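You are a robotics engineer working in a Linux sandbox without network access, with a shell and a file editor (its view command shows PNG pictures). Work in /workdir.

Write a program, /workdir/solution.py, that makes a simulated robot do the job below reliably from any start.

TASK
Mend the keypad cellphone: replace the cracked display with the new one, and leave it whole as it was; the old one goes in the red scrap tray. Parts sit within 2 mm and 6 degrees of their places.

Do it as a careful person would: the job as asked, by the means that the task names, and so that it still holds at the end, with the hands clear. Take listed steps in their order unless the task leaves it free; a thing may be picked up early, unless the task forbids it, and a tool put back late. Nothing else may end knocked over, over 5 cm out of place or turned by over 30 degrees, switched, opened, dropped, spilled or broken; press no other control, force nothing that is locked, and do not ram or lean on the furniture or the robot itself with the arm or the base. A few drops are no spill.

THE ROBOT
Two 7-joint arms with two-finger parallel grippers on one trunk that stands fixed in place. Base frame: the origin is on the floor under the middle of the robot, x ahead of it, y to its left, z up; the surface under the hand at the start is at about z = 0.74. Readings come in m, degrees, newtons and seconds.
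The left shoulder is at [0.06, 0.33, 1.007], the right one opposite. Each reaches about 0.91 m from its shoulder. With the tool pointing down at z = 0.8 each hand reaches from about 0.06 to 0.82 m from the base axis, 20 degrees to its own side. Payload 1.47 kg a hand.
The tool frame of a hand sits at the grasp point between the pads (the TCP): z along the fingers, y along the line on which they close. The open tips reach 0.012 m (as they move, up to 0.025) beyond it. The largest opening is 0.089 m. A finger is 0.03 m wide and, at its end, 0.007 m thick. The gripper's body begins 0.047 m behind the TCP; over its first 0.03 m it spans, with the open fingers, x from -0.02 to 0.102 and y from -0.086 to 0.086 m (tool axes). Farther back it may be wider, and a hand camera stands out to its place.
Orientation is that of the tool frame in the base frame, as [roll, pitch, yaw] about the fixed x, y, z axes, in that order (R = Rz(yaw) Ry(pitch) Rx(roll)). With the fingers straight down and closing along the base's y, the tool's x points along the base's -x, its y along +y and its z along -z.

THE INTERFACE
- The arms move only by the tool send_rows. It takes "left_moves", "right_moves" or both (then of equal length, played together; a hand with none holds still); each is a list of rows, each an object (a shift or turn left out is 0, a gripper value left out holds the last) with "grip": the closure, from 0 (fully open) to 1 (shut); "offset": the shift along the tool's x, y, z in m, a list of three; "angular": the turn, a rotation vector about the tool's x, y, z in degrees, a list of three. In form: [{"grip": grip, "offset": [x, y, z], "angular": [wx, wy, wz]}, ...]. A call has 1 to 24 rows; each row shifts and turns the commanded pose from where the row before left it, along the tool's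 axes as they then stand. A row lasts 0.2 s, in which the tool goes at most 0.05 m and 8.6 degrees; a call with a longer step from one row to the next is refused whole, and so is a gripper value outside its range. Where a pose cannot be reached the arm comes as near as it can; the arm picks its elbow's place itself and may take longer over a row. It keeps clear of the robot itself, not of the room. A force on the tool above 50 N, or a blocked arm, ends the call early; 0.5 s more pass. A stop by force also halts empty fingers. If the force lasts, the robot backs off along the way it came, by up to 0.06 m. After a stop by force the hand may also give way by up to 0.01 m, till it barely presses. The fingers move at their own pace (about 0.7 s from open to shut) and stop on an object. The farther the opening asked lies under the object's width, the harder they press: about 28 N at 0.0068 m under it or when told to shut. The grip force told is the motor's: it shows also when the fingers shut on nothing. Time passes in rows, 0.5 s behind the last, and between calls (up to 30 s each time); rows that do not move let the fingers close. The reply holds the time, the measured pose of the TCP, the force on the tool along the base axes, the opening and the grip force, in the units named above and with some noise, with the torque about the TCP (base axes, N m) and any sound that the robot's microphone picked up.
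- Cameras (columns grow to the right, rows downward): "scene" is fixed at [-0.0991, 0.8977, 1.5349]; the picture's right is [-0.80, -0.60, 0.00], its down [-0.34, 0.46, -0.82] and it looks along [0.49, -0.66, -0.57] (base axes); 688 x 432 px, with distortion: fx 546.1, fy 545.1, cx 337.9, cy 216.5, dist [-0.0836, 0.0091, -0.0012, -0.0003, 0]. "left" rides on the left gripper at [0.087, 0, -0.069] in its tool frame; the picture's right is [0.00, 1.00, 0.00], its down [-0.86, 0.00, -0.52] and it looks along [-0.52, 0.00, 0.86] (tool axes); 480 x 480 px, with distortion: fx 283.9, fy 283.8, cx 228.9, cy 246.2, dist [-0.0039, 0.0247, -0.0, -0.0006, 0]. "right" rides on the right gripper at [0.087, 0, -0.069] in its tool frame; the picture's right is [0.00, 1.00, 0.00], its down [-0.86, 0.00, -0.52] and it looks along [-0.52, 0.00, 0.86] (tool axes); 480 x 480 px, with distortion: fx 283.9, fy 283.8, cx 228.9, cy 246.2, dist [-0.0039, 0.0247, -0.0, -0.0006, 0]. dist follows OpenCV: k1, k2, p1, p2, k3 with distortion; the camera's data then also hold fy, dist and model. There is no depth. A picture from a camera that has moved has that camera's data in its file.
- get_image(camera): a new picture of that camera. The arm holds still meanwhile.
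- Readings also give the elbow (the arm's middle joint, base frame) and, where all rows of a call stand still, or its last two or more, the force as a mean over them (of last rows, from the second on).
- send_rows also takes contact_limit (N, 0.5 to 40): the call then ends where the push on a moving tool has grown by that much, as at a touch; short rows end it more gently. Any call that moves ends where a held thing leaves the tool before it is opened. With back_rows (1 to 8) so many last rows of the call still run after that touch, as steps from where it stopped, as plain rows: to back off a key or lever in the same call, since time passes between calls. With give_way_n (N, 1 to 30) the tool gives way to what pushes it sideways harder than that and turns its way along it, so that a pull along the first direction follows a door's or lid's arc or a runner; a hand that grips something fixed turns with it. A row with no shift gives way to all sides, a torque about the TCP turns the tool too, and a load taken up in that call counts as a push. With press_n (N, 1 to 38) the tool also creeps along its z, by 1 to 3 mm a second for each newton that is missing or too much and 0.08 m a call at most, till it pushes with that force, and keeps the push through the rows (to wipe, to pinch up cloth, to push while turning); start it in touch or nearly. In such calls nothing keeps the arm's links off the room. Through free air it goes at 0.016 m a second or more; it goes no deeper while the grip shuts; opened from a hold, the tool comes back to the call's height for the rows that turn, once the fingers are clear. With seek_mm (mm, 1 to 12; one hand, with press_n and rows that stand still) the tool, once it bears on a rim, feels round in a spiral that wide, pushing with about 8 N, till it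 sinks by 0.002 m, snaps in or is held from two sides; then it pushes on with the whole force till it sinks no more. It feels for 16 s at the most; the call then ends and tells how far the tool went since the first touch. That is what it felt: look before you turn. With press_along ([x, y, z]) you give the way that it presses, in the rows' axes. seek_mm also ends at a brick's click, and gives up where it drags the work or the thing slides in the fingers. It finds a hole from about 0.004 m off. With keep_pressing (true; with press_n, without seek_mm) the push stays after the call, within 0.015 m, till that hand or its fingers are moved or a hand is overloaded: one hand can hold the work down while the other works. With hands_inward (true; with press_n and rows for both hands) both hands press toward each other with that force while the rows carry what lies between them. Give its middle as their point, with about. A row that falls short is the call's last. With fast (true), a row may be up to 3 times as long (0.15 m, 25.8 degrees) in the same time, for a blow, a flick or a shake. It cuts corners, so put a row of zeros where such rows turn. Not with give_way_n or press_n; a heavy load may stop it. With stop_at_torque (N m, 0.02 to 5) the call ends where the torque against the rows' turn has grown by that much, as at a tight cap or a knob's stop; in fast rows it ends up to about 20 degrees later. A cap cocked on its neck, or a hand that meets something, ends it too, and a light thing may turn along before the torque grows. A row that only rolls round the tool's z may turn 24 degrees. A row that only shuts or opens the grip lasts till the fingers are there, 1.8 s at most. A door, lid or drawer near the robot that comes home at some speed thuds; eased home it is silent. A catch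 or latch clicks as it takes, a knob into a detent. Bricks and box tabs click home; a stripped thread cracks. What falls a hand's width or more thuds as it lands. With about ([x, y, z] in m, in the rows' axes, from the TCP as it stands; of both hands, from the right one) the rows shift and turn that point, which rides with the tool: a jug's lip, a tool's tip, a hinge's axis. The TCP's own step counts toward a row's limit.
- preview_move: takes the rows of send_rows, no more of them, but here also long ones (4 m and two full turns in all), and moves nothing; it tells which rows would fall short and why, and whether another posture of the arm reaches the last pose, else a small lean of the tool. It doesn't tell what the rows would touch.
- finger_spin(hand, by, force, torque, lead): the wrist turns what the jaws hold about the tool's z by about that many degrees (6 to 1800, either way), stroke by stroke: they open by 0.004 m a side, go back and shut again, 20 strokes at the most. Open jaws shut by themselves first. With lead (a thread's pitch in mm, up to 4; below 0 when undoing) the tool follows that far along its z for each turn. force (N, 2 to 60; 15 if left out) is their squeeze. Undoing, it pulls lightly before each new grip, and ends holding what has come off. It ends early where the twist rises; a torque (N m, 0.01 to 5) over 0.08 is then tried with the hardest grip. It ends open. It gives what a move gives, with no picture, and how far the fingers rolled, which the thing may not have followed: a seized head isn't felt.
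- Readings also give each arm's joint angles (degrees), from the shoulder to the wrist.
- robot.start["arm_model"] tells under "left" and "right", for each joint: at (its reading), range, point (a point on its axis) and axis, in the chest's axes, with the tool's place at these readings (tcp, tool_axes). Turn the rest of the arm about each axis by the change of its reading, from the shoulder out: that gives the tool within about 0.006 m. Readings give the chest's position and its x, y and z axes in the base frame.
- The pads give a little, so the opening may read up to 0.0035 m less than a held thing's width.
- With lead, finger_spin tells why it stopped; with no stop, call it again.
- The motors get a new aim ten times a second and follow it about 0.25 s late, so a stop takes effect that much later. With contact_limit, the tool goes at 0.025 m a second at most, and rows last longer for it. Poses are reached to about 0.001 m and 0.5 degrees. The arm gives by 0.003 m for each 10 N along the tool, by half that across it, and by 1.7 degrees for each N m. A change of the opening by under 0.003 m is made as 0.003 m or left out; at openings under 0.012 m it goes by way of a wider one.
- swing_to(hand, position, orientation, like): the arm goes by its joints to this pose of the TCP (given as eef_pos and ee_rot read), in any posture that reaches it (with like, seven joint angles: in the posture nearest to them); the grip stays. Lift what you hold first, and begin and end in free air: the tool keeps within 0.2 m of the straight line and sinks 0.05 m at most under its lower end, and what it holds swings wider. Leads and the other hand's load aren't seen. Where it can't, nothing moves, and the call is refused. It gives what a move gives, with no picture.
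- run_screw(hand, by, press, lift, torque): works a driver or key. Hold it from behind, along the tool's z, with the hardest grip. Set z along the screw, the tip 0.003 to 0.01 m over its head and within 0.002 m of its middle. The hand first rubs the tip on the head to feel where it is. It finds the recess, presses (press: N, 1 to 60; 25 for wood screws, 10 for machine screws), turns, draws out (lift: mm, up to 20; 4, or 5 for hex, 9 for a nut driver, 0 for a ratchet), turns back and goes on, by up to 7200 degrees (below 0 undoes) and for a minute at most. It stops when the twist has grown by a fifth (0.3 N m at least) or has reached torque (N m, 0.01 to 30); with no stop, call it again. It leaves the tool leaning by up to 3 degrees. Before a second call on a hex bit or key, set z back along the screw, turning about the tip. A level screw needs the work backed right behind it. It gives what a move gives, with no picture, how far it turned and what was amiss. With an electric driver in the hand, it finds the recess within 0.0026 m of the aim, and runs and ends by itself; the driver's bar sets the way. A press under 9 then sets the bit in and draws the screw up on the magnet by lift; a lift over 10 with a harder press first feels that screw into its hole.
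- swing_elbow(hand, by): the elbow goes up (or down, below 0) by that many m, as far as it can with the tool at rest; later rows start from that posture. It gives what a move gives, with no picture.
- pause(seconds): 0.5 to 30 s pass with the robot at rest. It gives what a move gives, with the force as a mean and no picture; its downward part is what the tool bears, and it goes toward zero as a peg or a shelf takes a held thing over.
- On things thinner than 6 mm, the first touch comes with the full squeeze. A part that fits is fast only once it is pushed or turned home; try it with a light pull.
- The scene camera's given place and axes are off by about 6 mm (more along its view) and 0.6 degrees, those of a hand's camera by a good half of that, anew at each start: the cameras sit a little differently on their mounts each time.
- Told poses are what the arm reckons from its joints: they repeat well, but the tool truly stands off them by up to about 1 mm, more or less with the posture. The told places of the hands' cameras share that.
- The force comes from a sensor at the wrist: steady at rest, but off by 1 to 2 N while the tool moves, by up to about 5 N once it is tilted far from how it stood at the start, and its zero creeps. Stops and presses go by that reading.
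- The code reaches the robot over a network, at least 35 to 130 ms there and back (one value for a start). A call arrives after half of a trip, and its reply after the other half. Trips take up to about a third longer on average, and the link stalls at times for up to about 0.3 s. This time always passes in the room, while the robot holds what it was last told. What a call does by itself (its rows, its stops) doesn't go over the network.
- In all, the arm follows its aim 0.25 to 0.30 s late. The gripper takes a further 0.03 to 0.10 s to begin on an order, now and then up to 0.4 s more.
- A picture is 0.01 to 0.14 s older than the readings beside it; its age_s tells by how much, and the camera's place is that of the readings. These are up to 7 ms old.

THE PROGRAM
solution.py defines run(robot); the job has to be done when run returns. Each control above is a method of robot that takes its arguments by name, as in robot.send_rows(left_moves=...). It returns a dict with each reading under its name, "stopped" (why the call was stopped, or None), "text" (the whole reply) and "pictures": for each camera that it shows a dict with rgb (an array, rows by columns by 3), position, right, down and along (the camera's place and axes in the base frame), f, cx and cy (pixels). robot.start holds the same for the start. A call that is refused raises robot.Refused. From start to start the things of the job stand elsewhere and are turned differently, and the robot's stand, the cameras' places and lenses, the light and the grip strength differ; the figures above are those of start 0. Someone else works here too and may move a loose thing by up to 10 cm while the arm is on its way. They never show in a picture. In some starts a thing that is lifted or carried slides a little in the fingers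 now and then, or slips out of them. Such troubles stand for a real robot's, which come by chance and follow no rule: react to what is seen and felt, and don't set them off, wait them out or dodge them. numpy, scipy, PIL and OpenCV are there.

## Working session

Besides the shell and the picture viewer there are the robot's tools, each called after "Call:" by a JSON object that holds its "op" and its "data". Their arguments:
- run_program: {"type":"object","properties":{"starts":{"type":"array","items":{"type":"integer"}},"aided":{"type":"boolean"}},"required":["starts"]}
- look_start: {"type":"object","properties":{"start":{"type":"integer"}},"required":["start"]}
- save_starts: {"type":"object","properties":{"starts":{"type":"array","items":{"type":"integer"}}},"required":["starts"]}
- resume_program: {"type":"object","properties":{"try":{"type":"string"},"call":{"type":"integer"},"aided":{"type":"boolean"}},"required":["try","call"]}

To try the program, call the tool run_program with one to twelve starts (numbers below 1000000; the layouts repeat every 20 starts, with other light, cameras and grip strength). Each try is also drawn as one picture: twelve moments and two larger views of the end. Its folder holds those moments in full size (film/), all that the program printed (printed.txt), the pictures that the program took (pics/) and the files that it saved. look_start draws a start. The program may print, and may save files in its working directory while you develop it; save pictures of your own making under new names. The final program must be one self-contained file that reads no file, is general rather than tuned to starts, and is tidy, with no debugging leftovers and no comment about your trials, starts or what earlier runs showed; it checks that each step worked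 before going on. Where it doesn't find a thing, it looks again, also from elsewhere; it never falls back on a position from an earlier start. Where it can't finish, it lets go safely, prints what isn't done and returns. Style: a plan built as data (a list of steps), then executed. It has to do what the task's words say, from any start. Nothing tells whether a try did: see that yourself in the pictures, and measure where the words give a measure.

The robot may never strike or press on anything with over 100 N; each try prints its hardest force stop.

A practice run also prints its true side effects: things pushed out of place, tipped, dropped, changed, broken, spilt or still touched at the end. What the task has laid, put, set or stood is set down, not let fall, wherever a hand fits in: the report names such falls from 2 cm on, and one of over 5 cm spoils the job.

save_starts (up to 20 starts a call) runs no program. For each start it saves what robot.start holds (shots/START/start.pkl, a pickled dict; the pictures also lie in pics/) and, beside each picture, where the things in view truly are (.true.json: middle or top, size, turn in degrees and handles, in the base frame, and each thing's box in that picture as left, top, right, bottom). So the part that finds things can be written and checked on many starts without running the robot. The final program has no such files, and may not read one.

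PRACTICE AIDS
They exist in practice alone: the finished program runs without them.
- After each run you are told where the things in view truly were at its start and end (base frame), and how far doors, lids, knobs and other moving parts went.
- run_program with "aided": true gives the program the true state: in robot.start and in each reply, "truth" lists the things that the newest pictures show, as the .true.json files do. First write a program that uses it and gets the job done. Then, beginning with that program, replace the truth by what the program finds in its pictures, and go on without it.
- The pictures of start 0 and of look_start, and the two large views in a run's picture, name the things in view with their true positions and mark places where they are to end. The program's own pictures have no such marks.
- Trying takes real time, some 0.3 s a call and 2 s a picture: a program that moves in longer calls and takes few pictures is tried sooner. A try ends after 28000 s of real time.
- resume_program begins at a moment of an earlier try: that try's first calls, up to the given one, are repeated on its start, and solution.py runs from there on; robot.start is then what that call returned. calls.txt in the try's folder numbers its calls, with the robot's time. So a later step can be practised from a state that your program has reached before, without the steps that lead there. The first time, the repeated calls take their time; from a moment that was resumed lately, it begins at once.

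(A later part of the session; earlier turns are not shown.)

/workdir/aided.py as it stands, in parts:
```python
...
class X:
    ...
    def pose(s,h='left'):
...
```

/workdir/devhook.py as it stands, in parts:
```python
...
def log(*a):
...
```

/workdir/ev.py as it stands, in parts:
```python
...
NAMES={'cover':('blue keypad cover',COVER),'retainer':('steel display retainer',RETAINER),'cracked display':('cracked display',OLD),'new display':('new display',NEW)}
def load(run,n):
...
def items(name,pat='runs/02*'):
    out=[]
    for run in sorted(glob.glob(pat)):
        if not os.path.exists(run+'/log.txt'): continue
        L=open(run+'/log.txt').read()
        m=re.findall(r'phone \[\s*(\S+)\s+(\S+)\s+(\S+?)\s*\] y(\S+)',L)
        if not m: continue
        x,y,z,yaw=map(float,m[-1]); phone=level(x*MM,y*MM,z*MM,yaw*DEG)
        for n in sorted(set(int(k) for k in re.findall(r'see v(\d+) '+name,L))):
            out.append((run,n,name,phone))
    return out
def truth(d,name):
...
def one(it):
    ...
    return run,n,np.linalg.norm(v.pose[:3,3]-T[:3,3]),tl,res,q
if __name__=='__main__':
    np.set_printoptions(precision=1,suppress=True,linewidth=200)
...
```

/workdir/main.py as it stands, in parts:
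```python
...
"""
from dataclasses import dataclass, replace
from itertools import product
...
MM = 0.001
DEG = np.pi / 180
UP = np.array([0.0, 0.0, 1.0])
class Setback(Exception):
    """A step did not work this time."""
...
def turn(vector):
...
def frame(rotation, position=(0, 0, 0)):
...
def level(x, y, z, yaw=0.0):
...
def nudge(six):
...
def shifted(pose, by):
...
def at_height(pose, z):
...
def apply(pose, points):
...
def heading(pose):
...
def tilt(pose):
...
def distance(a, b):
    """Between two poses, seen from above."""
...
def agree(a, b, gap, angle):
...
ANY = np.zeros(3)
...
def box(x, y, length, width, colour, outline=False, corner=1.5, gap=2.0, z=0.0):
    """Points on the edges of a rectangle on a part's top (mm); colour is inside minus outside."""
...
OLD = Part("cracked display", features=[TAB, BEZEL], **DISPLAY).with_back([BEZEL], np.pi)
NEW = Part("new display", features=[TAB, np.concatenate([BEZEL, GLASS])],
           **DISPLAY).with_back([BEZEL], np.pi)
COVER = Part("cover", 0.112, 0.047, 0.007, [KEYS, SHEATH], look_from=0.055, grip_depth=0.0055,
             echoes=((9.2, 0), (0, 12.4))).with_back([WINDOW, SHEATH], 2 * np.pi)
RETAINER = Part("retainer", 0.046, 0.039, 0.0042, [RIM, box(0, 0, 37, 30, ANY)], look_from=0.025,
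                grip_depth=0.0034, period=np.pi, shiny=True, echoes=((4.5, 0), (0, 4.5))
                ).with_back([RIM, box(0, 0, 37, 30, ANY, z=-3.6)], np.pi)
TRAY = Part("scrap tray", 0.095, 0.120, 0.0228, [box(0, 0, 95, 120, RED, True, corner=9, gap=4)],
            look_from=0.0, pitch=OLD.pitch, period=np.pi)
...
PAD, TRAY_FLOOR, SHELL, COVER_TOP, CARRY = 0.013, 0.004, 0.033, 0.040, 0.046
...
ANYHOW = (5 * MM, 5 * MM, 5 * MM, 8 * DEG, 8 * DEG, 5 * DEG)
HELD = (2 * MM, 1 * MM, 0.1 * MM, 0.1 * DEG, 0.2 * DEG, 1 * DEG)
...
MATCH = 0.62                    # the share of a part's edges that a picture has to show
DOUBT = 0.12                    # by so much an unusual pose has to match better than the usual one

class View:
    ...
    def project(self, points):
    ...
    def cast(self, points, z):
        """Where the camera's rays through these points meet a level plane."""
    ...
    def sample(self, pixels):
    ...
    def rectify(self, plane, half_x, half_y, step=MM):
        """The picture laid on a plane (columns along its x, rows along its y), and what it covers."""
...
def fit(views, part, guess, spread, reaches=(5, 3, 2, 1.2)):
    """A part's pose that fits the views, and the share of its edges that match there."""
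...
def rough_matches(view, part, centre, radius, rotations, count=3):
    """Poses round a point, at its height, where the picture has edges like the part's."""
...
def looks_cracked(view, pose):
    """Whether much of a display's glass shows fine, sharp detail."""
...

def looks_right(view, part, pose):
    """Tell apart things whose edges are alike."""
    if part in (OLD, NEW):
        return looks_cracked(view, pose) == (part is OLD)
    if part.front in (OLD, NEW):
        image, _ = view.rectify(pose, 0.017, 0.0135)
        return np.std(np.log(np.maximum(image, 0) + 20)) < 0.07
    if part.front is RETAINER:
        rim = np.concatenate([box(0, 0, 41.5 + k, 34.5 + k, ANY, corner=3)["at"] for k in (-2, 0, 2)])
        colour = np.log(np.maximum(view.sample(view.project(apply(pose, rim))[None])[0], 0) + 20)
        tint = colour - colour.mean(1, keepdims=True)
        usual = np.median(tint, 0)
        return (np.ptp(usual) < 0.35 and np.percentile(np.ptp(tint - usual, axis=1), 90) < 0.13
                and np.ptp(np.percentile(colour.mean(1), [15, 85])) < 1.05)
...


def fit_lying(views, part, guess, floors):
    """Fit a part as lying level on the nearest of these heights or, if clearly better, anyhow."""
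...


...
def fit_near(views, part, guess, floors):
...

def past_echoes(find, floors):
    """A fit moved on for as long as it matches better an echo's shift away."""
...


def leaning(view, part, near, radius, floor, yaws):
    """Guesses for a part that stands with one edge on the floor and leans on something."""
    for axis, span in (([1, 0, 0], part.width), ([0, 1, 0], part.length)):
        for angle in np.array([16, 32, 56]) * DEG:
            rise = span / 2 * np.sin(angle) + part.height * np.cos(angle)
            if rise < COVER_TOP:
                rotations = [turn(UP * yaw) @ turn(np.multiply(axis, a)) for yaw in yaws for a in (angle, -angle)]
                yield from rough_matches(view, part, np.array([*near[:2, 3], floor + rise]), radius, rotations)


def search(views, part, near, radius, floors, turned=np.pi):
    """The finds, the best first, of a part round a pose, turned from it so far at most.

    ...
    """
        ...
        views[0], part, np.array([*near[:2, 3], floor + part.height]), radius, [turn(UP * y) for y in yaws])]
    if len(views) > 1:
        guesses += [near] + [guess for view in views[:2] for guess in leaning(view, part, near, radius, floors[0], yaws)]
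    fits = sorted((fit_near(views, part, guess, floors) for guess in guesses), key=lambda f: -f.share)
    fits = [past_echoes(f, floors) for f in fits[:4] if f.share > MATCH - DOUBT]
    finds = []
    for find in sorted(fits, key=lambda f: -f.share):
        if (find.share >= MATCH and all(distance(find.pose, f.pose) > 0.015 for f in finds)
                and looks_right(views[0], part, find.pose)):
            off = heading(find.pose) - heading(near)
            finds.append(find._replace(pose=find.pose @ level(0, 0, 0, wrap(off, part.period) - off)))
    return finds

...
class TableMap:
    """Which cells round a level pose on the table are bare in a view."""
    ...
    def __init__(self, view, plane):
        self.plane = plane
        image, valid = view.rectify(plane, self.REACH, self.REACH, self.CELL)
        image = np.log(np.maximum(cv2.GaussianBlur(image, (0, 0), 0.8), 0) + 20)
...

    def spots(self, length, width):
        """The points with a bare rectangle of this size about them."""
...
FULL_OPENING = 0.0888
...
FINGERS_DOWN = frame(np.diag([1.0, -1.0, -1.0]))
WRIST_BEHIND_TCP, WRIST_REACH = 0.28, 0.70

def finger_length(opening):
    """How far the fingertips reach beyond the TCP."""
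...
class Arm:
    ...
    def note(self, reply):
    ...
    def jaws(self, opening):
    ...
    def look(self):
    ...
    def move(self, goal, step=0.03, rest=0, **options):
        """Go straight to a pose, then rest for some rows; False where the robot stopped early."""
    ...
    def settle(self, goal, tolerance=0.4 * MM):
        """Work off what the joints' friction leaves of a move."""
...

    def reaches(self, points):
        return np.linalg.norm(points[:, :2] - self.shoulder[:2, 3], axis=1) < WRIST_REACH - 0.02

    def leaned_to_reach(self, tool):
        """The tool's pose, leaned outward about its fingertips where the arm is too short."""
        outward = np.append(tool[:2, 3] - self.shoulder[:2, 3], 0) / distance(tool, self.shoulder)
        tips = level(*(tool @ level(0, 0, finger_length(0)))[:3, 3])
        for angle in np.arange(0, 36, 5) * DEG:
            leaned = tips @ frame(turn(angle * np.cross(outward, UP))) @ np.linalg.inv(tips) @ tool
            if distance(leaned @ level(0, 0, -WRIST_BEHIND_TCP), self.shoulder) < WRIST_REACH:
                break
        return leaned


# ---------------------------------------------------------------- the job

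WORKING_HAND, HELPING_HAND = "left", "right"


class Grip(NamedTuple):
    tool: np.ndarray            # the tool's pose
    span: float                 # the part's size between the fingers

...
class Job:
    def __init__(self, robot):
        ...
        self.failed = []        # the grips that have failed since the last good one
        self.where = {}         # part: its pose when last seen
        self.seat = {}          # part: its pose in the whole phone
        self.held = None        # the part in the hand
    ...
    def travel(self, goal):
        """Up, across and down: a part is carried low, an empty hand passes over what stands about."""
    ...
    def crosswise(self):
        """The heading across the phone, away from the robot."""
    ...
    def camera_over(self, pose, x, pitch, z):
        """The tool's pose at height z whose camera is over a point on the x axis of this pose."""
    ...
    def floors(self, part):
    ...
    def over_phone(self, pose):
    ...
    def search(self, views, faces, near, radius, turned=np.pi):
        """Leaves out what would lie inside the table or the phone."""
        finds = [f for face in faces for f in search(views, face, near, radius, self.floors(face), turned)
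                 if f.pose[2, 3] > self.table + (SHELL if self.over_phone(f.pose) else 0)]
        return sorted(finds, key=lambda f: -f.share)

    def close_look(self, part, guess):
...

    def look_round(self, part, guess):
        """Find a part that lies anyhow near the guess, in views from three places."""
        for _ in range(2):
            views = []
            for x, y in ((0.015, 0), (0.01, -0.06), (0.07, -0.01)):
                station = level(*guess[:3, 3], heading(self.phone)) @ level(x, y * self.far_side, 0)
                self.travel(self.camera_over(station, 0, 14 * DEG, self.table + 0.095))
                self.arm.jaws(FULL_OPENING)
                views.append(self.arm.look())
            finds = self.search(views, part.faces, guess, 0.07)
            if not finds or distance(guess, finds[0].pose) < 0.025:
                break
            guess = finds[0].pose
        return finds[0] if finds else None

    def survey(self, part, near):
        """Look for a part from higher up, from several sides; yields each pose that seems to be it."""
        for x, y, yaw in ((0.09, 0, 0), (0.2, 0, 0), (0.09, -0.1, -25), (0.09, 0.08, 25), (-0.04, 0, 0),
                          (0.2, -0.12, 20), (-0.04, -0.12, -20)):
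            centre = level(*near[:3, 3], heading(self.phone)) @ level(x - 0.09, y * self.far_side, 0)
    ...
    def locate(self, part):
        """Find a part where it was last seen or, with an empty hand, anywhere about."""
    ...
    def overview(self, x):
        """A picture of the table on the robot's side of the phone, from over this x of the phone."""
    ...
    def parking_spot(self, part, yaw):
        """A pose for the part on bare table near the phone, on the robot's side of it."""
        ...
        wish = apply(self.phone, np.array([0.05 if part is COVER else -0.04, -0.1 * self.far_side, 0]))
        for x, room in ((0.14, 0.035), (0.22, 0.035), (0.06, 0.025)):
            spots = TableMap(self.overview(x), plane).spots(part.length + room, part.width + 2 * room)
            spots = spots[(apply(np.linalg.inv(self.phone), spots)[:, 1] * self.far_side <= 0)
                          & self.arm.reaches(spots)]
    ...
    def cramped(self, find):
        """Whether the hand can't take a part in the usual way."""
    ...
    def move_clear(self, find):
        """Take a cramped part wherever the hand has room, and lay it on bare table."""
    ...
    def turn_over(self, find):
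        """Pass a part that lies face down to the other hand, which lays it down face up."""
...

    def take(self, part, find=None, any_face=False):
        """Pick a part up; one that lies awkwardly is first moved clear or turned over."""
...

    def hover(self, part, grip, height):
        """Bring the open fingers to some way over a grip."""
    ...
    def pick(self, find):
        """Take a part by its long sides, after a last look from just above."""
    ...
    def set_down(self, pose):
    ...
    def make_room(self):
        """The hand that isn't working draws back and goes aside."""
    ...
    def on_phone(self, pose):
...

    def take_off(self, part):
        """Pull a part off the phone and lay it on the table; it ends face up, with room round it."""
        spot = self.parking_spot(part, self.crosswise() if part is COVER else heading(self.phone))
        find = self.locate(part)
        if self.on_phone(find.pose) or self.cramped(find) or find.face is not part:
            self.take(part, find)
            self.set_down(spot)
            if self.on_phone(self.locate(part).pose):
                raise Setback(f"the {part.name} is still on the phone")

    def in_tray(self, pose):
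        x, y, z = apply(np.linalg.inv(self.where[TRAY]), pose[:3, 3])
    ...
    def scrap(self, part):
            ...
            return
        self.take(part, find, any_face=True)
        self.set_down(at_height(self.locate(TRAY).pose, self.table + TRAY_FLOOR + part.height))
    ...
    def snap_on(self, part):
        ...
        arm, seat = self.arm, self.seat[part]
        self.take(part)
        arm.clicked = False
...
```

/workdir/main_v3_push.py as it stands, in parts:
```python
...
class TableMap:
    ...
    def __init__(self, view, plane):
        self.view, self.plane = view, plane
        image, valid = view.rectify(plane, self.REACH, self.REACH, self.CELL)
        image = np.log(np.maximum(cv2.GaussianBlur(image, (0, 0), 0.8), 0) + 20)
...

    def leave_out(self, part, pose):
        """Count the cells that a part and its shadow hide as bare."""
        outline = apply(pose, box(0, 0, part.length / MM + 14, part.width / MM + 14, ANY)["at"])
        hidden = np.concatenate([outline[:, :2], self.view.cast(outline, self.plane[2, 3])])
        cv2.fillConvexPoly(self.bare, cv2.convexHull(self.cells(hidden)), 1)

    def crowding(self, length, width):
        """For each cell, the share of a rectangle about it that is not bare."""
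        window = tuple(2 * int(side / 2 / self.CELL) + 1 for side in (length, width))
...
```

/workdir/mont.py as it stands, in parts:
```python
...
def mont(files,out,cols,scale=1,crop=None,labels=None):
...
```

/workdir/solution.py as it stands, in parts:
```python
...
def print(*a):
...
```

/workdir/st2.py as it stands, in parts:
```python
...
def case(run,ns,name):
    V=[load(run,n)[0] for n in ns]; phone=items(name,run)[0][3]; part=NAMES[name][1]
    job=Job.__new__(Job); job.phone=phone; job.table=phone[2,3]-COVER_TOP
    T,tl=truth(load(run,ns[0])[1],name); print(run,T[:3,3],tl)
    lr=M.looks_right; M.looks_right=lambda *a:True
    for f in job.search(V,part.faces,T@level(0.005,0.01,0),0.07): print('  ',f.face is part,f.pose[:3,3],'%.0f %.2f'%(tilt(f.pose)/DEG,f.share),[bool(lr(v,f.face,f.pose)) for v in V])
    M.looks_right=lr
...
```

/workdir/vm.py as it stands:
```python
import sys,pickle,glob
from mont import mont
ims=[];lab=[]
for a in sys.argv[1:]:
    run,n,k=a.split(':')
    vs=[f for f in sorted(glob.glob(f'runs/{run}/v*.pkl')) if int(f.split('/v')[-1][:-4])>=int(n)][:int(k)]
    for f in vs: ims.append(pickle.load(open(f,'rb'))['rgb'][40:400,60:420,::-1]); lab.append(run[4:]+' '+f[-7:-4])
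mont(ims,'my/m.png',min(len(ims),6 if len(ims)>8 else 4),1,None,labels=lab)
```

View /workdir/my/m.png

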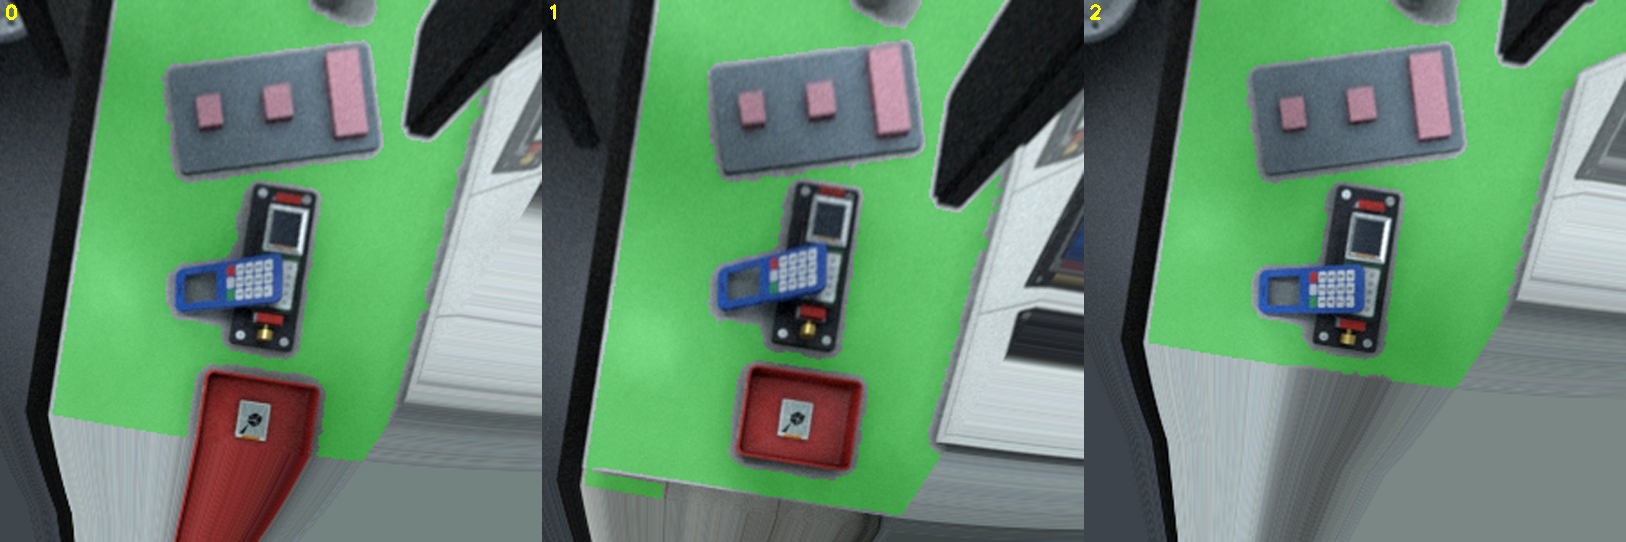

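```bash
cd /workdir && sed -e '/^def run(robot)/,$d' main.py > solution.py && cat >> solution.py <<'EOF'
def run(robot):
    job=Job(robot); job.make_room(); arm=job.arm; arm.jaws(0.055)
    for y in (0.06,-0.12):
        for yaw,z,pitch in ((-90,0.80,0),(-90,0.835,14),(0,0.80,0),(-180,0.80,0),(-45,0.80,0),(-90,1.0,0)):
            start=level(0.33,y,z+0.03,yaw*DEG)@frame(turn([0,-pitch*DEG,0]))@FINGERS_DOWN
            arm.move(start); arm.settle(start,0.001)
            start=at_height(start,z); arm.move(start)
            r=robot.send_rows(left_moves=[{"offset":(np.array([-0.02,0,0])@start[:3,:3]).tolist()}]*9+[{"offset":[0,0,0]}]*2); arm.note(r)
            ex=[l[:230] for l in r['text'].split('\n') if l and not l.startswith(('left','right','chest','time'))]
            p=arm.pose.copy()
            r=robot.send_rows(left_moves=[{"offset":(np.array([0.02,0,0])@start[:3,:3]).tolist()}]*5+[{"offset":[0,0,0]}]*2); arm.note(r)
            print(y,yaw,z,p[:3,3].round(3),'tilt %.0f'%(tilt(p)/DEG),'back at %.3f'%arm.pose[0,3],ex if yaw==-90 and z==0.8 else '')
            arm.aim=arm.pose
EOF
```

```text
(no output)
```

Call:
{"op": "run_program", "data": {"starts": [3], "aided": true}}

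```text
start 3: the program ran to its end; ended at 122 s after 56 calls; force stops 0; side effects: none; picture: runs/032_start3/film.png
truly, at the start (base frame, m): new display middle [0.354, 0.187, 0.755], turned -93.0 degrees; steel display retainer middle [0.408, 0.043, 0.775], turned -90.0 degrees; blue keypad cover middle [0.408, 0.017, 0.777], turned -90.0 degrees; cracked display middle [0.408, 0.043, 0.775], turned -90.0 degrees; red scrap tray top [0.413, -0.151, 0.744], turned -90.0 degrees; screen spray bottle middle [0.423, 0.33, 0.797], turned -90.0 degrees; small parts board middle [0.425, 0.183, 0.746], turned -93.0 degrees; red scrap tray middle [0.413, -0.151, 0.752], turned -90.0 degrees; black spray nozzle middle [0.343, 0.335, 0.748], turned 90.0 degrees; teal spray cap middle [0.278, 0.332, 0.758], turned 90.0 degrees; keypad cellphone leaflet middle [0.664, 0.081, 0.873], turned -92.0 degrees
truly, at the end (base frame, m): new display middle [0.354, 0.187, 0.755], turned -93.0 degrees; steel display retainer middle [0.408, 0.043, 0.775], turned -90.0 degrees; blue keypad cover middle [0.408, 0.017, 0.777], turned -90.0 degrees; cracked display middle [0.408, 0.043, 0.775], turned -90.0 degrees; red scrap tray top [0.413, -0.151, 0.744], turned -90.0 degrees; red scrap tray middle [0.413, -0.151, 0.752], turned -90.0 degrees; small parts board middle [0.425, 0.183, 0.746], turned -93.0 degrees
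0.06 -90 0.8 [0.15  0.06  0.801] tilt 0 back at 0.251 []
0.06 -90 0.835 [0.149 0.06  0.834] tilt 14 back at 0.249 
0.06 0 0.8 [0.15 0.06 0.8 ] tilt 0 back at 0.250 
0.06 -180 0.8 [0.15 0.06 0.8 ] tilt 0 back at 0.250 
0.06 -45 0.8 [0.151 0.06  0.801] tilt 0 back at 0.251 
0.06 -90 1.0 [0.15 0.06 1.  ] tilt 0 back at 0.249 
-0.12 -90 0.8 [ 0.15 -0.12  0.8 ] tilt 0 back at 0.250 []
-0.12 -90 0.835 [ 0.15  -0.121  0.835] tilt 14 back at 0.250 
-0.12 0 0.8 [ 0.15  -0.12   0.799] tilt 0 back at 0.250 
-0.12 -180 0.8 [ 0.15  -0.119  0.801] tilt 0 back at 0.250 
-0.12 -45 0.8 [ 0.15  -0.119  0.8  ] tilt 0 back at 0.250 
-0.12 -90 1.0 [ 0.15 -0.12  1.  ] tilt 0 back at 0.251
```

```bash
cd /workdir && sed -e '/^def run(robot)/,$d' main.py > solution.py && cat >> solution.py <<'EOF'
def run(robot):
    job=Job(robot); job.make_room(); arm=job.arm; arm.jaws(0.055)
    for (x,y),(gx,gy) in (((0.33,0.06),(0.17,0.22)),((0.38,0.22),(0.17,0.24))):
        for yaw,z,pitch in ((-90,0.80,0),(-90,0.835,14),(0,0.80,0),(-90,0.94,0)):
            start=level(x,y,z+0.05,yaw*DEG)@frame(turn([0,-pitch*DEG,0]))@FINGERS_DOWN
            arm.move(start); arm.settle(start,0.001)
            start=at_height(start,z); arm.move(start)
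            d=np.array([gx-x,gy-y,0])/14; last=None
            for k in range(14):
                r=robot.send_rows(left_moves=[{"offset":(d@start[:3,:3]).tolist()}]); arm.note(r)
                want=shifted(start,d*(k+1))
                if not agree(arm.pose,want,0.003,2*DEG): break
            ex=[l[:260] for l in r['text'].split('\n') if l and not l.startswith(('left','right','chest','time'))]
            p=arm.pose.copy(); J=r['left_joint angles']
            r=robot.send_rows(left_moves=[{"offset":(-d@start[:3,:3]).tolist()}]*(k+1)+[{"offset":[0,0,0]}]*2); arm.note(r)
            print(yaw,z,k,p[:3,3].round(3),'wrist %.3f'%distance(p@level(0,0,-WRIST_BEHIND_TCP),arm.shoulder),'tilt %.0f'%(tilt(p)/DEG),'back off by',((arm.pose-start)[:3,3]*1000).round(),J,ex)
            arm.aim=arm.pose
    print([r for r in robot.start['arm_model']['left']['range']])
EOF
```

```text
(no output)
```

Call:
{"op": "run_program", "data": {"starts": [9], "aided": true}}

```text
start 9: the program ran to its end; ended at 147 s after 123 calls; force stops 1, the hardest at 57 N; side effects: cl spray tipped; cl spray was pushed out of place; picture: runs/033_start9/film.png
truly, at the start (base frame, m): new display middle [0.34, 0.078, 0.755], turned -79.0 degrees; steel display retainer middle [0.408, -0.057, 0.775], turned -90.0 degrees; blue keypad cover middle [0.408, -0.083, 0.777], turned -90.0 degrees; cracked display middle [0.408, -0.057, 0.775], turned -90.0 degrees; red scrap tray top [0.413, -0.251, 0.744], turned -90.0 degrees; screen spray bottle middle [0.423, 0.23, 0.797], turned -90.0 degrees; small parts board middle [0.41, 0.092, 0.746], turned -79.0 degrees; red scrap tray middle [0.413, -0.251, 0.752], turned -90.0 degrees; keypad cellphone leaflet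 middle [0.669, -0.038, 0.873], turned -82.0 degrees; black spray nozzle middle [0.343, 0.235, 0.748], turned 90.0 degrees; teal spray cap middle [0.278, 0.232, 0.758], turned 90.0 degrees
truly, at the end (base frame, m): new display middle [0.34, 0.078, 0.755], turned -79.0 degrees; steel display retainer middle [0.408, -0.057, 0.775], turned -90.0 degrees; blue keypad cover middle [0.408, -0.083, 0.777], turned -90.0 degrees; cracked display middle [0.408, -0.057, 0.775], turned -90.0 degrees; red scrap tray top [0.413, -0.251, 0.744], turned -90.0 degrees; black spray nozzle middle [0.343, 0.235, 0.748], turned 90.0 degrees; teal spray cap middle [0.278, 0.232, 0.758], turned 90.0 degrees; screen spray bottle middle [0.497, 0.236, 0.761], turned -85.0 degrees; small parts board middle [0.41, 0.092, 0.746], turned -79.0 degrees; keypad cellphone leaflet middle [0.669, -0.038, 0.873], turned -82.0 degrees; red scrap tray middle [0.413, -0.251, 0.752], turned -90.0 degrees
-90 0.8 13 [0.176 0.214 0.801] wrist 0.166 tilt 0 back off by [ 6. -6. -1.] [91.6, -115.7, -80.7, 180.9, -79.8, 115.5, 2.9] []
-90 0.835 11 [0.198 0.193 0.836] wrist 0.153 tilt 14 back off by [ 4. -4. -0.] [77.0, -115.8, -75.1, 181.3, -72.0, 101.8, -10.7] []
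0 0.8 13 [0.176 0.214 0.801] wrist 0.165 tilt 0 back off by [ 6. -6.  0.] [90.8, -115.4, -80.5, 181.2, -79.5, 115.0, 92.3] []
-90 0.94 13 [0.171 0.22  0.94 ] wrist 0.156 tilt 0 back off by [-1.  0. -1.] [116.3, -102.2, -36.4, 163.4, -40.0, 115.1, 15.5] []
-90 0.8 0 [0.366 0.218 0.824] wrist 0.320 tilt 1 back off by [ 1. -3. 24.] [105.5, -95.5, -76.7, 150.2, -82.2, 100.7, -14.4] ['stops so far: 1, the hardest at 57 N']
-90 0.835 11 [0.213 0.236 0.835] wrist 0.155 tilt 14 back off by [13. -2.  1.] [59.9, -115.8, -75.1, 181.2, -67.7, 103.0, -26.5] ['stops so far: 1, the hardest at 57 N']
0 0.8 12 [0.194 0.236 0.801] wrist 0.165 tilt 0 back off by [ 9. -1. -0.] [81.7, -115.8, -80.1, 181.0, -79.2, 115.7, 83.1] ['stops so far: 1, the hardest at 57 N']
-90 0.94 13 [0.17  0.239 0.94 ] wrist 0.142 tilt 0 back off by [ 0. -1. -0.] [107.9, -102.2, -33.5, 164.8, -36.6, 114.9, 8.8] ['stops so far: 1, the hardest at 57 N']
[[-175.0, 175.0], [-116.0, 118.0], [-175.0, 175.0], [-3.0, 181.0], [-175.0, 175.0], [-95.0, 178.0], [-175.0, 175.0]]
```

```bash
cd /workdir && cat > edit3.py <<'EOF'
s=open('main.py').read()
def cut(a,b,new):
    global s
    i=s.index(a); j=s.index(b,i); s=s[:i]+new+s[j:]
def rep(a,b):
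    global s
    assert s.count(a)==1,(s.count(a),a)
    s=s.replace(a,b)

cut("def looks_right(view, part, pose):","def fit_lying(",'''def looks_blank(view, pose):
    """Whether a display shows its plain back."""
    image, _ = view.rectify(pose, 0.017, 0.0135)
    return np.std(np.log(np.maximum(image, 0) + 20)) < 0.07


def looks_steel(view, pose):
    """Whether the retainer's rim is grey all round."""
    rim = np.concatenate([box(0, 0, 41.5 + k, 34.5 + k, ANY, corner=3)["at"] for k in (-2, 0, 2)])
    colour = np.log(np.maximum(view.sample(view.project(apply(pose, rim))[None])[0], 0) + 20)
    tint = colour - colour.mean(1, keepdims=True)
    usual = np.median(tint, 0)
    return (np.ptp(usual) < 0.35 and np.percentile(np.ptp(tint - usual, axis=1), 90) < 0.13
            and np.ptp(np.percentile(colour.mean(1), [15, 85])) < 1.05)


def looks_right(views, part, pose):
    """Tell apart things whose edges are alike."""
    if part in (OLD, NEW):
        return (np.mean([looks_cracked(view, pose) for view in views]) > 0.5) == (part is OLD)
    test = {OLD: looks_blank, NEW: looks_blank, RETAINER: looks_steel}.get(part.front)
    return test is None or any(test(view, pose) for view in views)


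''')
rep("looks_right(views[0], part, find.pose)","looks_right(views, part, find.pose)")
cut("def leaning(","def search(",'''def leaning(view, part, near, radius, floor, yaws):
    """Guesses for a part that stands with an edge or a corner on the floor and leans on something."""
    for (x, y), angle in product(((1, 0), (0, 1), (0.7, 0.7), (0.7, -0.7)), np.array([16, 32, 56]) * DEG):
        rise = (x * part.width + abs(y) * part.length) / 2 * np.sin(angle) + part.height * np.cos(angle)
        if rise < COVER_TOP:
            rotations = [turn(UP * yaw) @ turn([x * a, y * a, 0]) for yaw in yaws for a in (angle, -angle)]
            yield from rough_matches(view, part, np.array([*near[:2, 3], floor + rise]), radius, rotations)


''')
rep("        self.plane = plane\n","        self.view, self.plane = view, plane\n")
rep('''    def spots(self, length, width):''','''    def leave_out(self, part, pose):
        """Count the cells that a part and its shadow hide as bare."""
        outline = apply(pose, box(0, 0, part.length / MM + 14, part.width / MM + 14, ANY)["at"])
        hidden = np.concatenate([outline[:, :2], self.view.cast(outline, self.plane[2, 3])])
        cells = ((hidden - self.plane[:2, 3]) @ self.plane[:2, :2] + self.REACH) / self.CELL
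        cv2.fillConvexPoly(self.bare, cv2.convexHull(np.round(cells).astype(np.int32)), 1)

    def spots(self, length, width):''')
rep('''        for x, room in ((0.14, 0.035), (0.22, 0.035), (0.06, 0.025)):
            spots = TableMap(self.overview(x), plane).spots(part.length + room, part.width + 2 * room)
''','''        for x, room in ((0.14, 0.035), (0.22, 0.028), (0.1, 0.02)):
            table = TableMap(self.overview(x), plane)
            table.leave_out(part, self.where[part])
            spots = table.spots(part.length + room, part.width + 2 * room)
''')
rep("WRIST_BEHIND_TCP, WRIST_REACH = 0.28, 0.70","WRIST_BEHIND_TCP = 0.28\nWRIST_NEAR, WRIST_FAR = 0.19, 0.70      # from the shoulder, seen from above")
cut("    def reaches(self","\n\n# ----",'''    def reaches(self, points):
        """Which points the upright hand reaches with ease."""
        out = np.linalg.norm(points[:, :2] - self.shoulder[:2, 3], axis=1)
        return (out > WRIST_NEAR + 0.08) & (out < WRIST_FAR - 0.02)

    def leaned_to_reach(self, tool):
        """The tool's pose, leaned about its fingertips where the wrist would be too near or too far."""
        outward = np.append(tool[:2, 3] - self.shoulder[:2, 3], 0) / distance(tool, self.shoulder)
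        tips = level(*(tool @ level(0, 0, finger_length(0)))[:3, 3])
        for angle in sorted(np.arange(-35, 36, 5) * DEG, key=abs):
            leaned = tips @ frame(turn(angle * np.cross(outward, UP))) @ np.linalg.inv(tips) @ tool
            if WRIST_NEAR < distance(leaned @ level(0, 0, -WRIST_BEHIND_TCP), self.shoulder) < WRIST_FAR:
                return leaned
        return tool
''')
cut("    def look_round(self","    def survey(",'''    def look_round(self, part, guess):
        """Find a part that lies anyhow near the guess, in views from three places."""
        for _ in range(2):
            views = []
            for x, y in self.stations[0]:
                station = level(*guess[:3, 3], heading(self.phone)) @ level(x, y * self.far_side, 0)
                self.travel(self.camera_over(station, 0, 14 * DEG, self.table + 0.095))
                self.arm.jaws(FULL_OPENING)
                views.append(self.arm.look())
            finds = self.search(views, part.faces, guess, 0.07)
            if not finds:
                self.stations.rotate(-1)
                return None
            if distance(guess, finds[0].pose) < 0.025:
                break
            guess = finds[0].pose
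        return finds[0]

''')
rep('''        self.where = {}         # part: its pose when last seen
''','''        self.stations = deque(STATIONS)
        self.where = {}         # part: its pose when last seen
''')
rep('''WORKING_HAND, HELPING_HAND = "left", "right"
''','''WORKING_HAND, HELPING_HAND = "left", "right"
# Where the camera stands round a fallen part, along the phone and across it: one set after the other.
STATIONS = (((0.015, 0), (0.01, -0.06), (0.07, -0.01)),
            ((0.03, -0.04), (0.01, 0.04), (0.06, 0.02)),
            ((0.015, -0.07), (0.06, -0.04), (0.02, -0.015)))
''')
rep("from dataclasses import","from collections import deque\nfrom dataclasses import")
rep('''        """Leaves out what would lie inside the table or the phone."""
        finds = [f for face in faces for f in search(views, face, near, radius, self.floors(face), turned)
                 if f.pose[2, 3] > self.table + (SHELL if self.over_phone(f.pose) else 0)]
        return sorted(finds, key=lambda f: -f.share)
''','''        finds = [f for face in faces for f in search(views, face, near, radius, self.floors(face), turned)]
        return sorted(filter(self.plausible, finds), key=lambda f: -f.share)

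    def plausible(self, find):
        """No part lies inside the table or the phone, and a display in the tray isn't the new one."""
        if find.face.front is NEW and TRAY in self.where and self.in_tray(find.pose):
            return False
        return find.pose[2, 3] > self.table + (SHELL if self.over_phone(find.pose) else 0)
''')
cut("    def take(self, part","    def hover(",'''    def make_ready(self, part, find=None, any_face=False):
        """Find a part so that it can be picked up: if need be it is moved clear or turned over."""
        for _ in range(5):
            find = find or self.locate(part)
            if self.cramped(find):
                self.move_clear(find)
            elif find.face is part or any_face:
                return find
            else:
                self.turn_over(find)
            find = None
        raise Setback(f"the {part.name} doesn't come to lie well")

''')
cut("    def take_off(self","    def in_tray(",'''    def take_off(self, part):
        """Pull a part off the phone and lay it on the table, face up and with room round it."""
        find = self.make_ready(part)
        if find.pose[2, 3] > self.table + part.height + 2.5 * MM:
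            spot = self.parking_spot(part, self.crosswise() if part is COVER else heading(self.phone))
            self.pick(find)
            self.set_down(spot)
            if self.on_phone(self.locate(part).pose):
                raise Setback(f"the {part.name} is still on the phone")

''')
rep("self.take(part, find, any_face=True)","self.pick(self.make_ready(part, find, any_face=True))")
rep("self.take(part, find)","self.pick(self.make_ready(part, find))")
rep("self.take(part)","self.pick(self.make_ready(part))")
open('main.py','w').write(s)
EOF
python3 edit3.py && sed -i 's/bool(lr(v,f.face,f.pose))/bool(lr([v],f.face,f.pose))/; s/job.table=phone\[2,3\]-COVER_TOP/job.table=phone[2,3]-COVER_TOP; job.where={}/' st2.py ev.py && time python3 st2.py
```

```text
0 3
0 55
0 0
runs/031_start1 [ 0.551 -0.147  0.76 ] 123
   False [ 0.551 -0.147  0.759] 55 0.86 [False, False, True]
runs/031_start9 [ 0.374 -0.042  0.765] 50
runs/031_start12 [ 0.364 -0.068  0.761] 152
runs/031_start12 [ 0.364 -0.068  0.761] 152
   False [ 0.365 -0.068  0.76 ] 29 0.70 [False, False, True]
real	1m6.290s
user	1m6.261s
sys	0m0.097s
```

```bash
cd /workdir && cat > st3.py <<'EOF'
from ev import *
from mont import mont
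np.set_printoptions(precision=3,suppress=True,linewidth=200)
ims=[]
def case(run,ns,name):
    V=[load(run,n)[0] for n in ns]; part=NAMES[name][1]
    T,tl=truth(load(run,ns[0])[1],name); a=min(tl,180-tl)*DEG; R=[]
    for face in part.faces:
        for d in np.arange(0,360,15)*DEG:
            for dy in (-20,-10,0,10,20):
                Rm=turn(UP*(heading(T)+dy*DEG))@turn([a*np.cos(d),a*np.sin(d),0])
                Rm=turn(UP*(heading(T)+dy*DEG-heading(frame(Rm))))@Rm
                p,q=fit(V,face,frame(Rm,T[:3,3]),ANYHOW); R.append((q,face is part,d/DEG,dy,p,face))
    R.sort(key=lambda r:-r[0])
    for r in R[:4]: print(run,'%.2f'%r[0],r[1:4],r[4][:3,3],'%.0f'%(tilt(r[4])/DEG),[round(float(fit([v],r[5],r[4],HELD)[1]),2) for v in V])
    for v in V:
        im=cv2.resize(v.rgb[:,:,::-1].astype(np.uint8),None,fx=3,fy=3,interpolation=cv2.INTER_CUBIC)
        px=v.project(apply(R[0][4],R[0][5].edges['at'])); c=px.mean(0).astype(int)*3
        for x,y in px: cv2.circle(im,(int(x*3+1),int(y*3+1)),1,(0,255,255),-1)
        ims.append(np.pad(im,((200,200),(200,200),(0,0)))[c[1]+30:c[1]+370,c[0]+50:c[0]+350])
case('runs/031_start9',(329,331,333),'retainer')
case('runs/031_start12',(110,112,114),'retainer')
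mont(ims,'my/m.png',6,1)
EOF
python3 st3.py
```

```text
runs/031_start9 0.52 (True, np.float64(345.0), 0) [ 0.373 -0.042  0.762] 54 [0.61, 0.62, 0.53]
runs/031_start9 0.52 (True, np.float64(330.0), 0) [ 0.372 -0.042  0.762] 54 [0.54, 0.47, 0.52]
runs/031_start9 0.50 (True, np.float64(315.0), 0) [ 0.374 -0.042  0.763] 48 [0.64, 0.67, 0.51]
runs/031_start9 0.48 (True, np.float64(300.0), 10) [ 0.375 -0.042  0.764] 49 [0.57, 0.37, 0.55]
runs/031_start12 0.85 (False, np.float64(150.0), 0) [ 0.365 -0.068  0.76 ] 29 [0.92, 0.93, 0.75]
runs/031_start12 0.82 (False, np.float64(165.0), 10) [ 0.365 -0.068  0.76 ] 29 [0.92, 0.92, 0.74]
runs/031_start12 0.82 (False, np.float64(165.0), 0) [ 0.365 -0.068  0.76 ] 29 [0.92, 0.92, 0.75]
runs/031_start12 0.81 (False, np.float64(180.0), 0) [ 0.365 -0.068  0.76 ] 29 [0.9, 0.89, 0.79]
```

View /workdir/my/m.png

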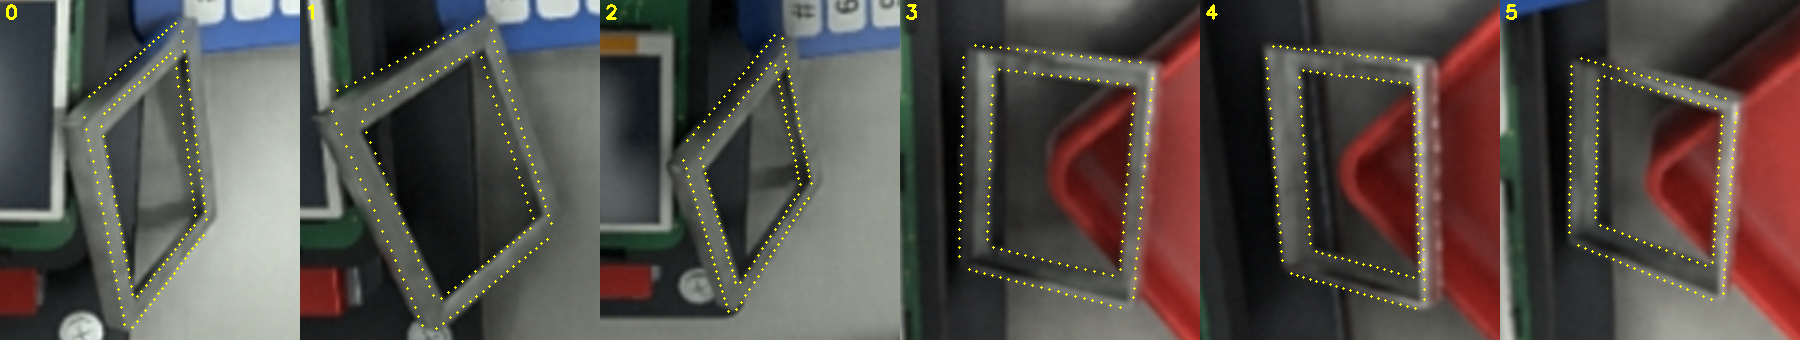

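```bash
cd /workdir && nproc && cat > ev3.py <<'EOF'
from ev import *
import time,collections
def cases(pat):
    out=[]; seen=collections.Counter()
    for run in sorted(sum((glob.glob(p) for p in pat.split(',')),[])):
        if not os.path.exists(run+'/log.txt'): continue
        L=open(run+'/log.txt').read(); vs=sorted(int(f.split('/v')[-1][:-4]) for f in glob.glob(run+'/v*.pkl'))
        for n,name in re.findall(r'see v(\d+) (cover|retainer|cracked display|new display) x3',L):
            n=int(n); v,d=load(run,n); T,tl=truth(d,name)
            if T is None: continue
            phone=items(name,run)[0][3]
            guess=level(*v.told[:2,3],T[2,3]+0.01,heading(phone))@level(-0.015,0,0)
            far=distance(guess,T)>0.075
            key=(run,name,*np.round(T[:3,3]/0.004),far); seen[key]+=1
            if seen[key]<=2-far: out.append((run,vs[vs.index(n):vs.index(n)+3],name,phone,guess,T,tl,far))
    return out
def one(c):
    run,ns,name,phone,guess,T,tl,far=c; part=NAMES[name][1]
    job=Job.__new__(Job); job.phone=phone; job.table=phone[2,3]-COVER_TOP; job.where={}
    t=time.process_time(); F=job.search([load(run,n)[0] for n in ns],part.faces,guess,0.07); t=time.process_time()-t
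    tag='%s %d %s tilt %d'%(run[5:],ns[0],name,tl)
    if not F: return ('ok-none' if far else 'MISS'),tag,t
    f=F[0]; c=f.pose@level(0,0,-part.height/2); e=(c[:3,3]-T[:3,3]+UP*part.height/2)*1000
    ok=np.abs(e).max()<2.6 and (f.face is part)==(tl<90) and abs(tilt(f.pose)/DEG-min(tl,180-tl))<6
    return ('ok' if ok else 'WRONG'),tag+' -> e %s %s tilt %.0f q %.2f'%(e.round(1),'front' if f.face is part else 'back',tilt(f.pose)/DEG,f.share),t
if __name__=='__main__':
    C=cases(sys.argv[1])
    with Pool(os.cpu_count()) as p: R=p.map(one,C,1)
    for r in R:
        if not r[0].startswith('ok'): print(r[0],r[1])
    print(collections.Counter(r[0] for r in R),'mean cpu %.0f'%np.mean([r[2] for r in R]))
EOF
python3 -c "
from ev3 import *
C=cases('runs/026*,runs/030*,runs/031*,runs/029_start[37]'); print(len(C),sum(c[-1] for c in C))"
```

```text
2
162 8
```

```bash
cd /workdir && cat > edit4.py <<'EOF'
s=open('main.py').read()
def cut(a,b,new):
    global s
    i=s.index(a); j=s.index(b,i); s=s[:i]+new+s[j:]
def rep(a,b):
    global s
    assert s.count(a)==1,(s.count(a),a)
    s=s.replace(a,b)
cut("def past_echoes(","def leaning(",'''def improved(find, floors):
    """A fit moved on for as long as it matches better an echo's shift or, leaning, a nudge away."""
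    steps = [(x * MM, y * MM, 0, 0, 0, 0) for x, y in find.face.echoes]
    if len(find.views) > 1:
        steps += list(np.diag([2 * MM, 2 * MM, 3 * MM, 8 * DEG, 8 * DEG, 6 * DEG]))
    for _ in range(2 if len(find.views) == 1 else 4):
        guesses = [find.pose @ nudge(sign * np.array(step)) for step in steps for sign in (1, -1)]
        best = max([find] + [fit_near(find.views, find.face, guess, floors) for guess in guesses],
                   key=lambda f: f.share)
        if best is find:
            break
        find = best
    return find


''')
cut('''    if len(views) > 1:
        guesses += [near]''','''    finds = []
''','''    fits = [fit_near(views, part, guess, floors) for guess in guesses]
    worth_improving = MATCH - DOUBT
    if len(views) > 1 and not any(f.share > SURE and looks_right(views, part, f.pose) for f in fits):
        guesses = [guess for view in views[:2] for guess in leaning(view, part, near, radius, floors[0], yaws)]
        fits += [fit_near(views, part, guess, floors) for guess in [near, *guesses]]
        worth_improving = MATCH / 2
    fits = [improved(f, floors) for f in sorted(fits, key=lambda f: -f.share)[:4] if f.share > worth_improving]
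''')
rep('''DOUBT = 0.12 ''','''SURE = 0.88                     # with this share there is no need to look further
DOUBT = 0.12 ''')
rep('''        finds = [f for face in faces for f in search(views, face, near, radius, self.floors(face), turned)]
        return sorted(filter(self.plausible, finds), key=lambda f: -f.share)
''','''        finds = []
        for face in faces:
            if all(find.share <= SURE for find in finds):
                finds += filter(self.plausible, search(views, face, near, radius, self.floors(face), turned))
        return sorted(finds, key=lambda f: -f.share)
''')
open('main.py','w').write(s)
EOF
python3 edit4.py && sed -i 's/seen\[key\]<=2-far/seen[key]<=1/' ev3.py && time timeout 1500 python3 ev3.py 'runs/026*,runs/030*,runs/031*,runs/029_start[37]' > ev3.out 2>&1; cat ev3.out
```

```text
Still running in the background as job /tmp/bash_jobs.1000/ee32487892ff (pid 7024).
```

```bash
cd /workdir && cat ev3.out
```

```text
MISS 026_start7 836 cover tilt 12
WRONG 029_start3 794 cracked display tilt 0 -> e [ 2.6  1.5 -0.7] front tilt 0 q 0.99
MISS 030_start0 54 cover tilt 22
MISS 031_start1 59 cover tilt 28
MISS 031_start13 55 cover tilt 3
MISS 031_start14 62 cover tilt 22
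MISS 031_start2 56 cover tilt 3
MISS 031_start3 89 cover tilt 3
MISS 031_start9 329 retainer tilt 50
Counter({'ok': 91, 'MISS': 8, 'ok-none': 7, 'WRONG': 1}) mean cpu 26
```

```bash
cd /workdir && for a in 030_start0:54 031_start1:59 031_start13:55 031_start14:62 031_start2:56 031_start3:89; do r=${a%:*}; n=${a#*:}; grep -B6 "see v$n cover x3" runs/$r/log.txt | grep -E "DEVDROP|x3" | cut -c1-120; done; python3 vm.py 031_start13:55:3 031_start14:62:3 031_start2:56:3 031_start1:59:3
```

```text
DEVDROP cover f0.42 [ 22. -52.  25.  86.] tilt 22
   see v54 cover x3 None 0  [0.6  0.59 0.59] 
DEVDROP cover f0.35 [ 19. -41.  30.  88.] tilt 28
   see v59 cover x3 None 0  [0.58 0.5  0.5 ] 
DEVDROP cover f0.10 [  6. -13.  40.  90.] tilt 3
   see v55 cover x3 None 0  [0.54 0.54 0.52] 
DEVDROP cover f0.47 [ 22. -55.  24.  89.] tilt 22
   see v62 cover x3 None 0  [0.56 0.56 0.56] 
DEVDROP cover f0.13 [  9. -17.  41.  89.] tilt 3
   see v56 cover x3 None 0  [0.47 0.47 0.33] 
DEVDROP cover f0.11 [  6. -14.  40.  90.] tilt 3
   see v89 cover x3 None 0  [0.53 0.53 0.51] 
```

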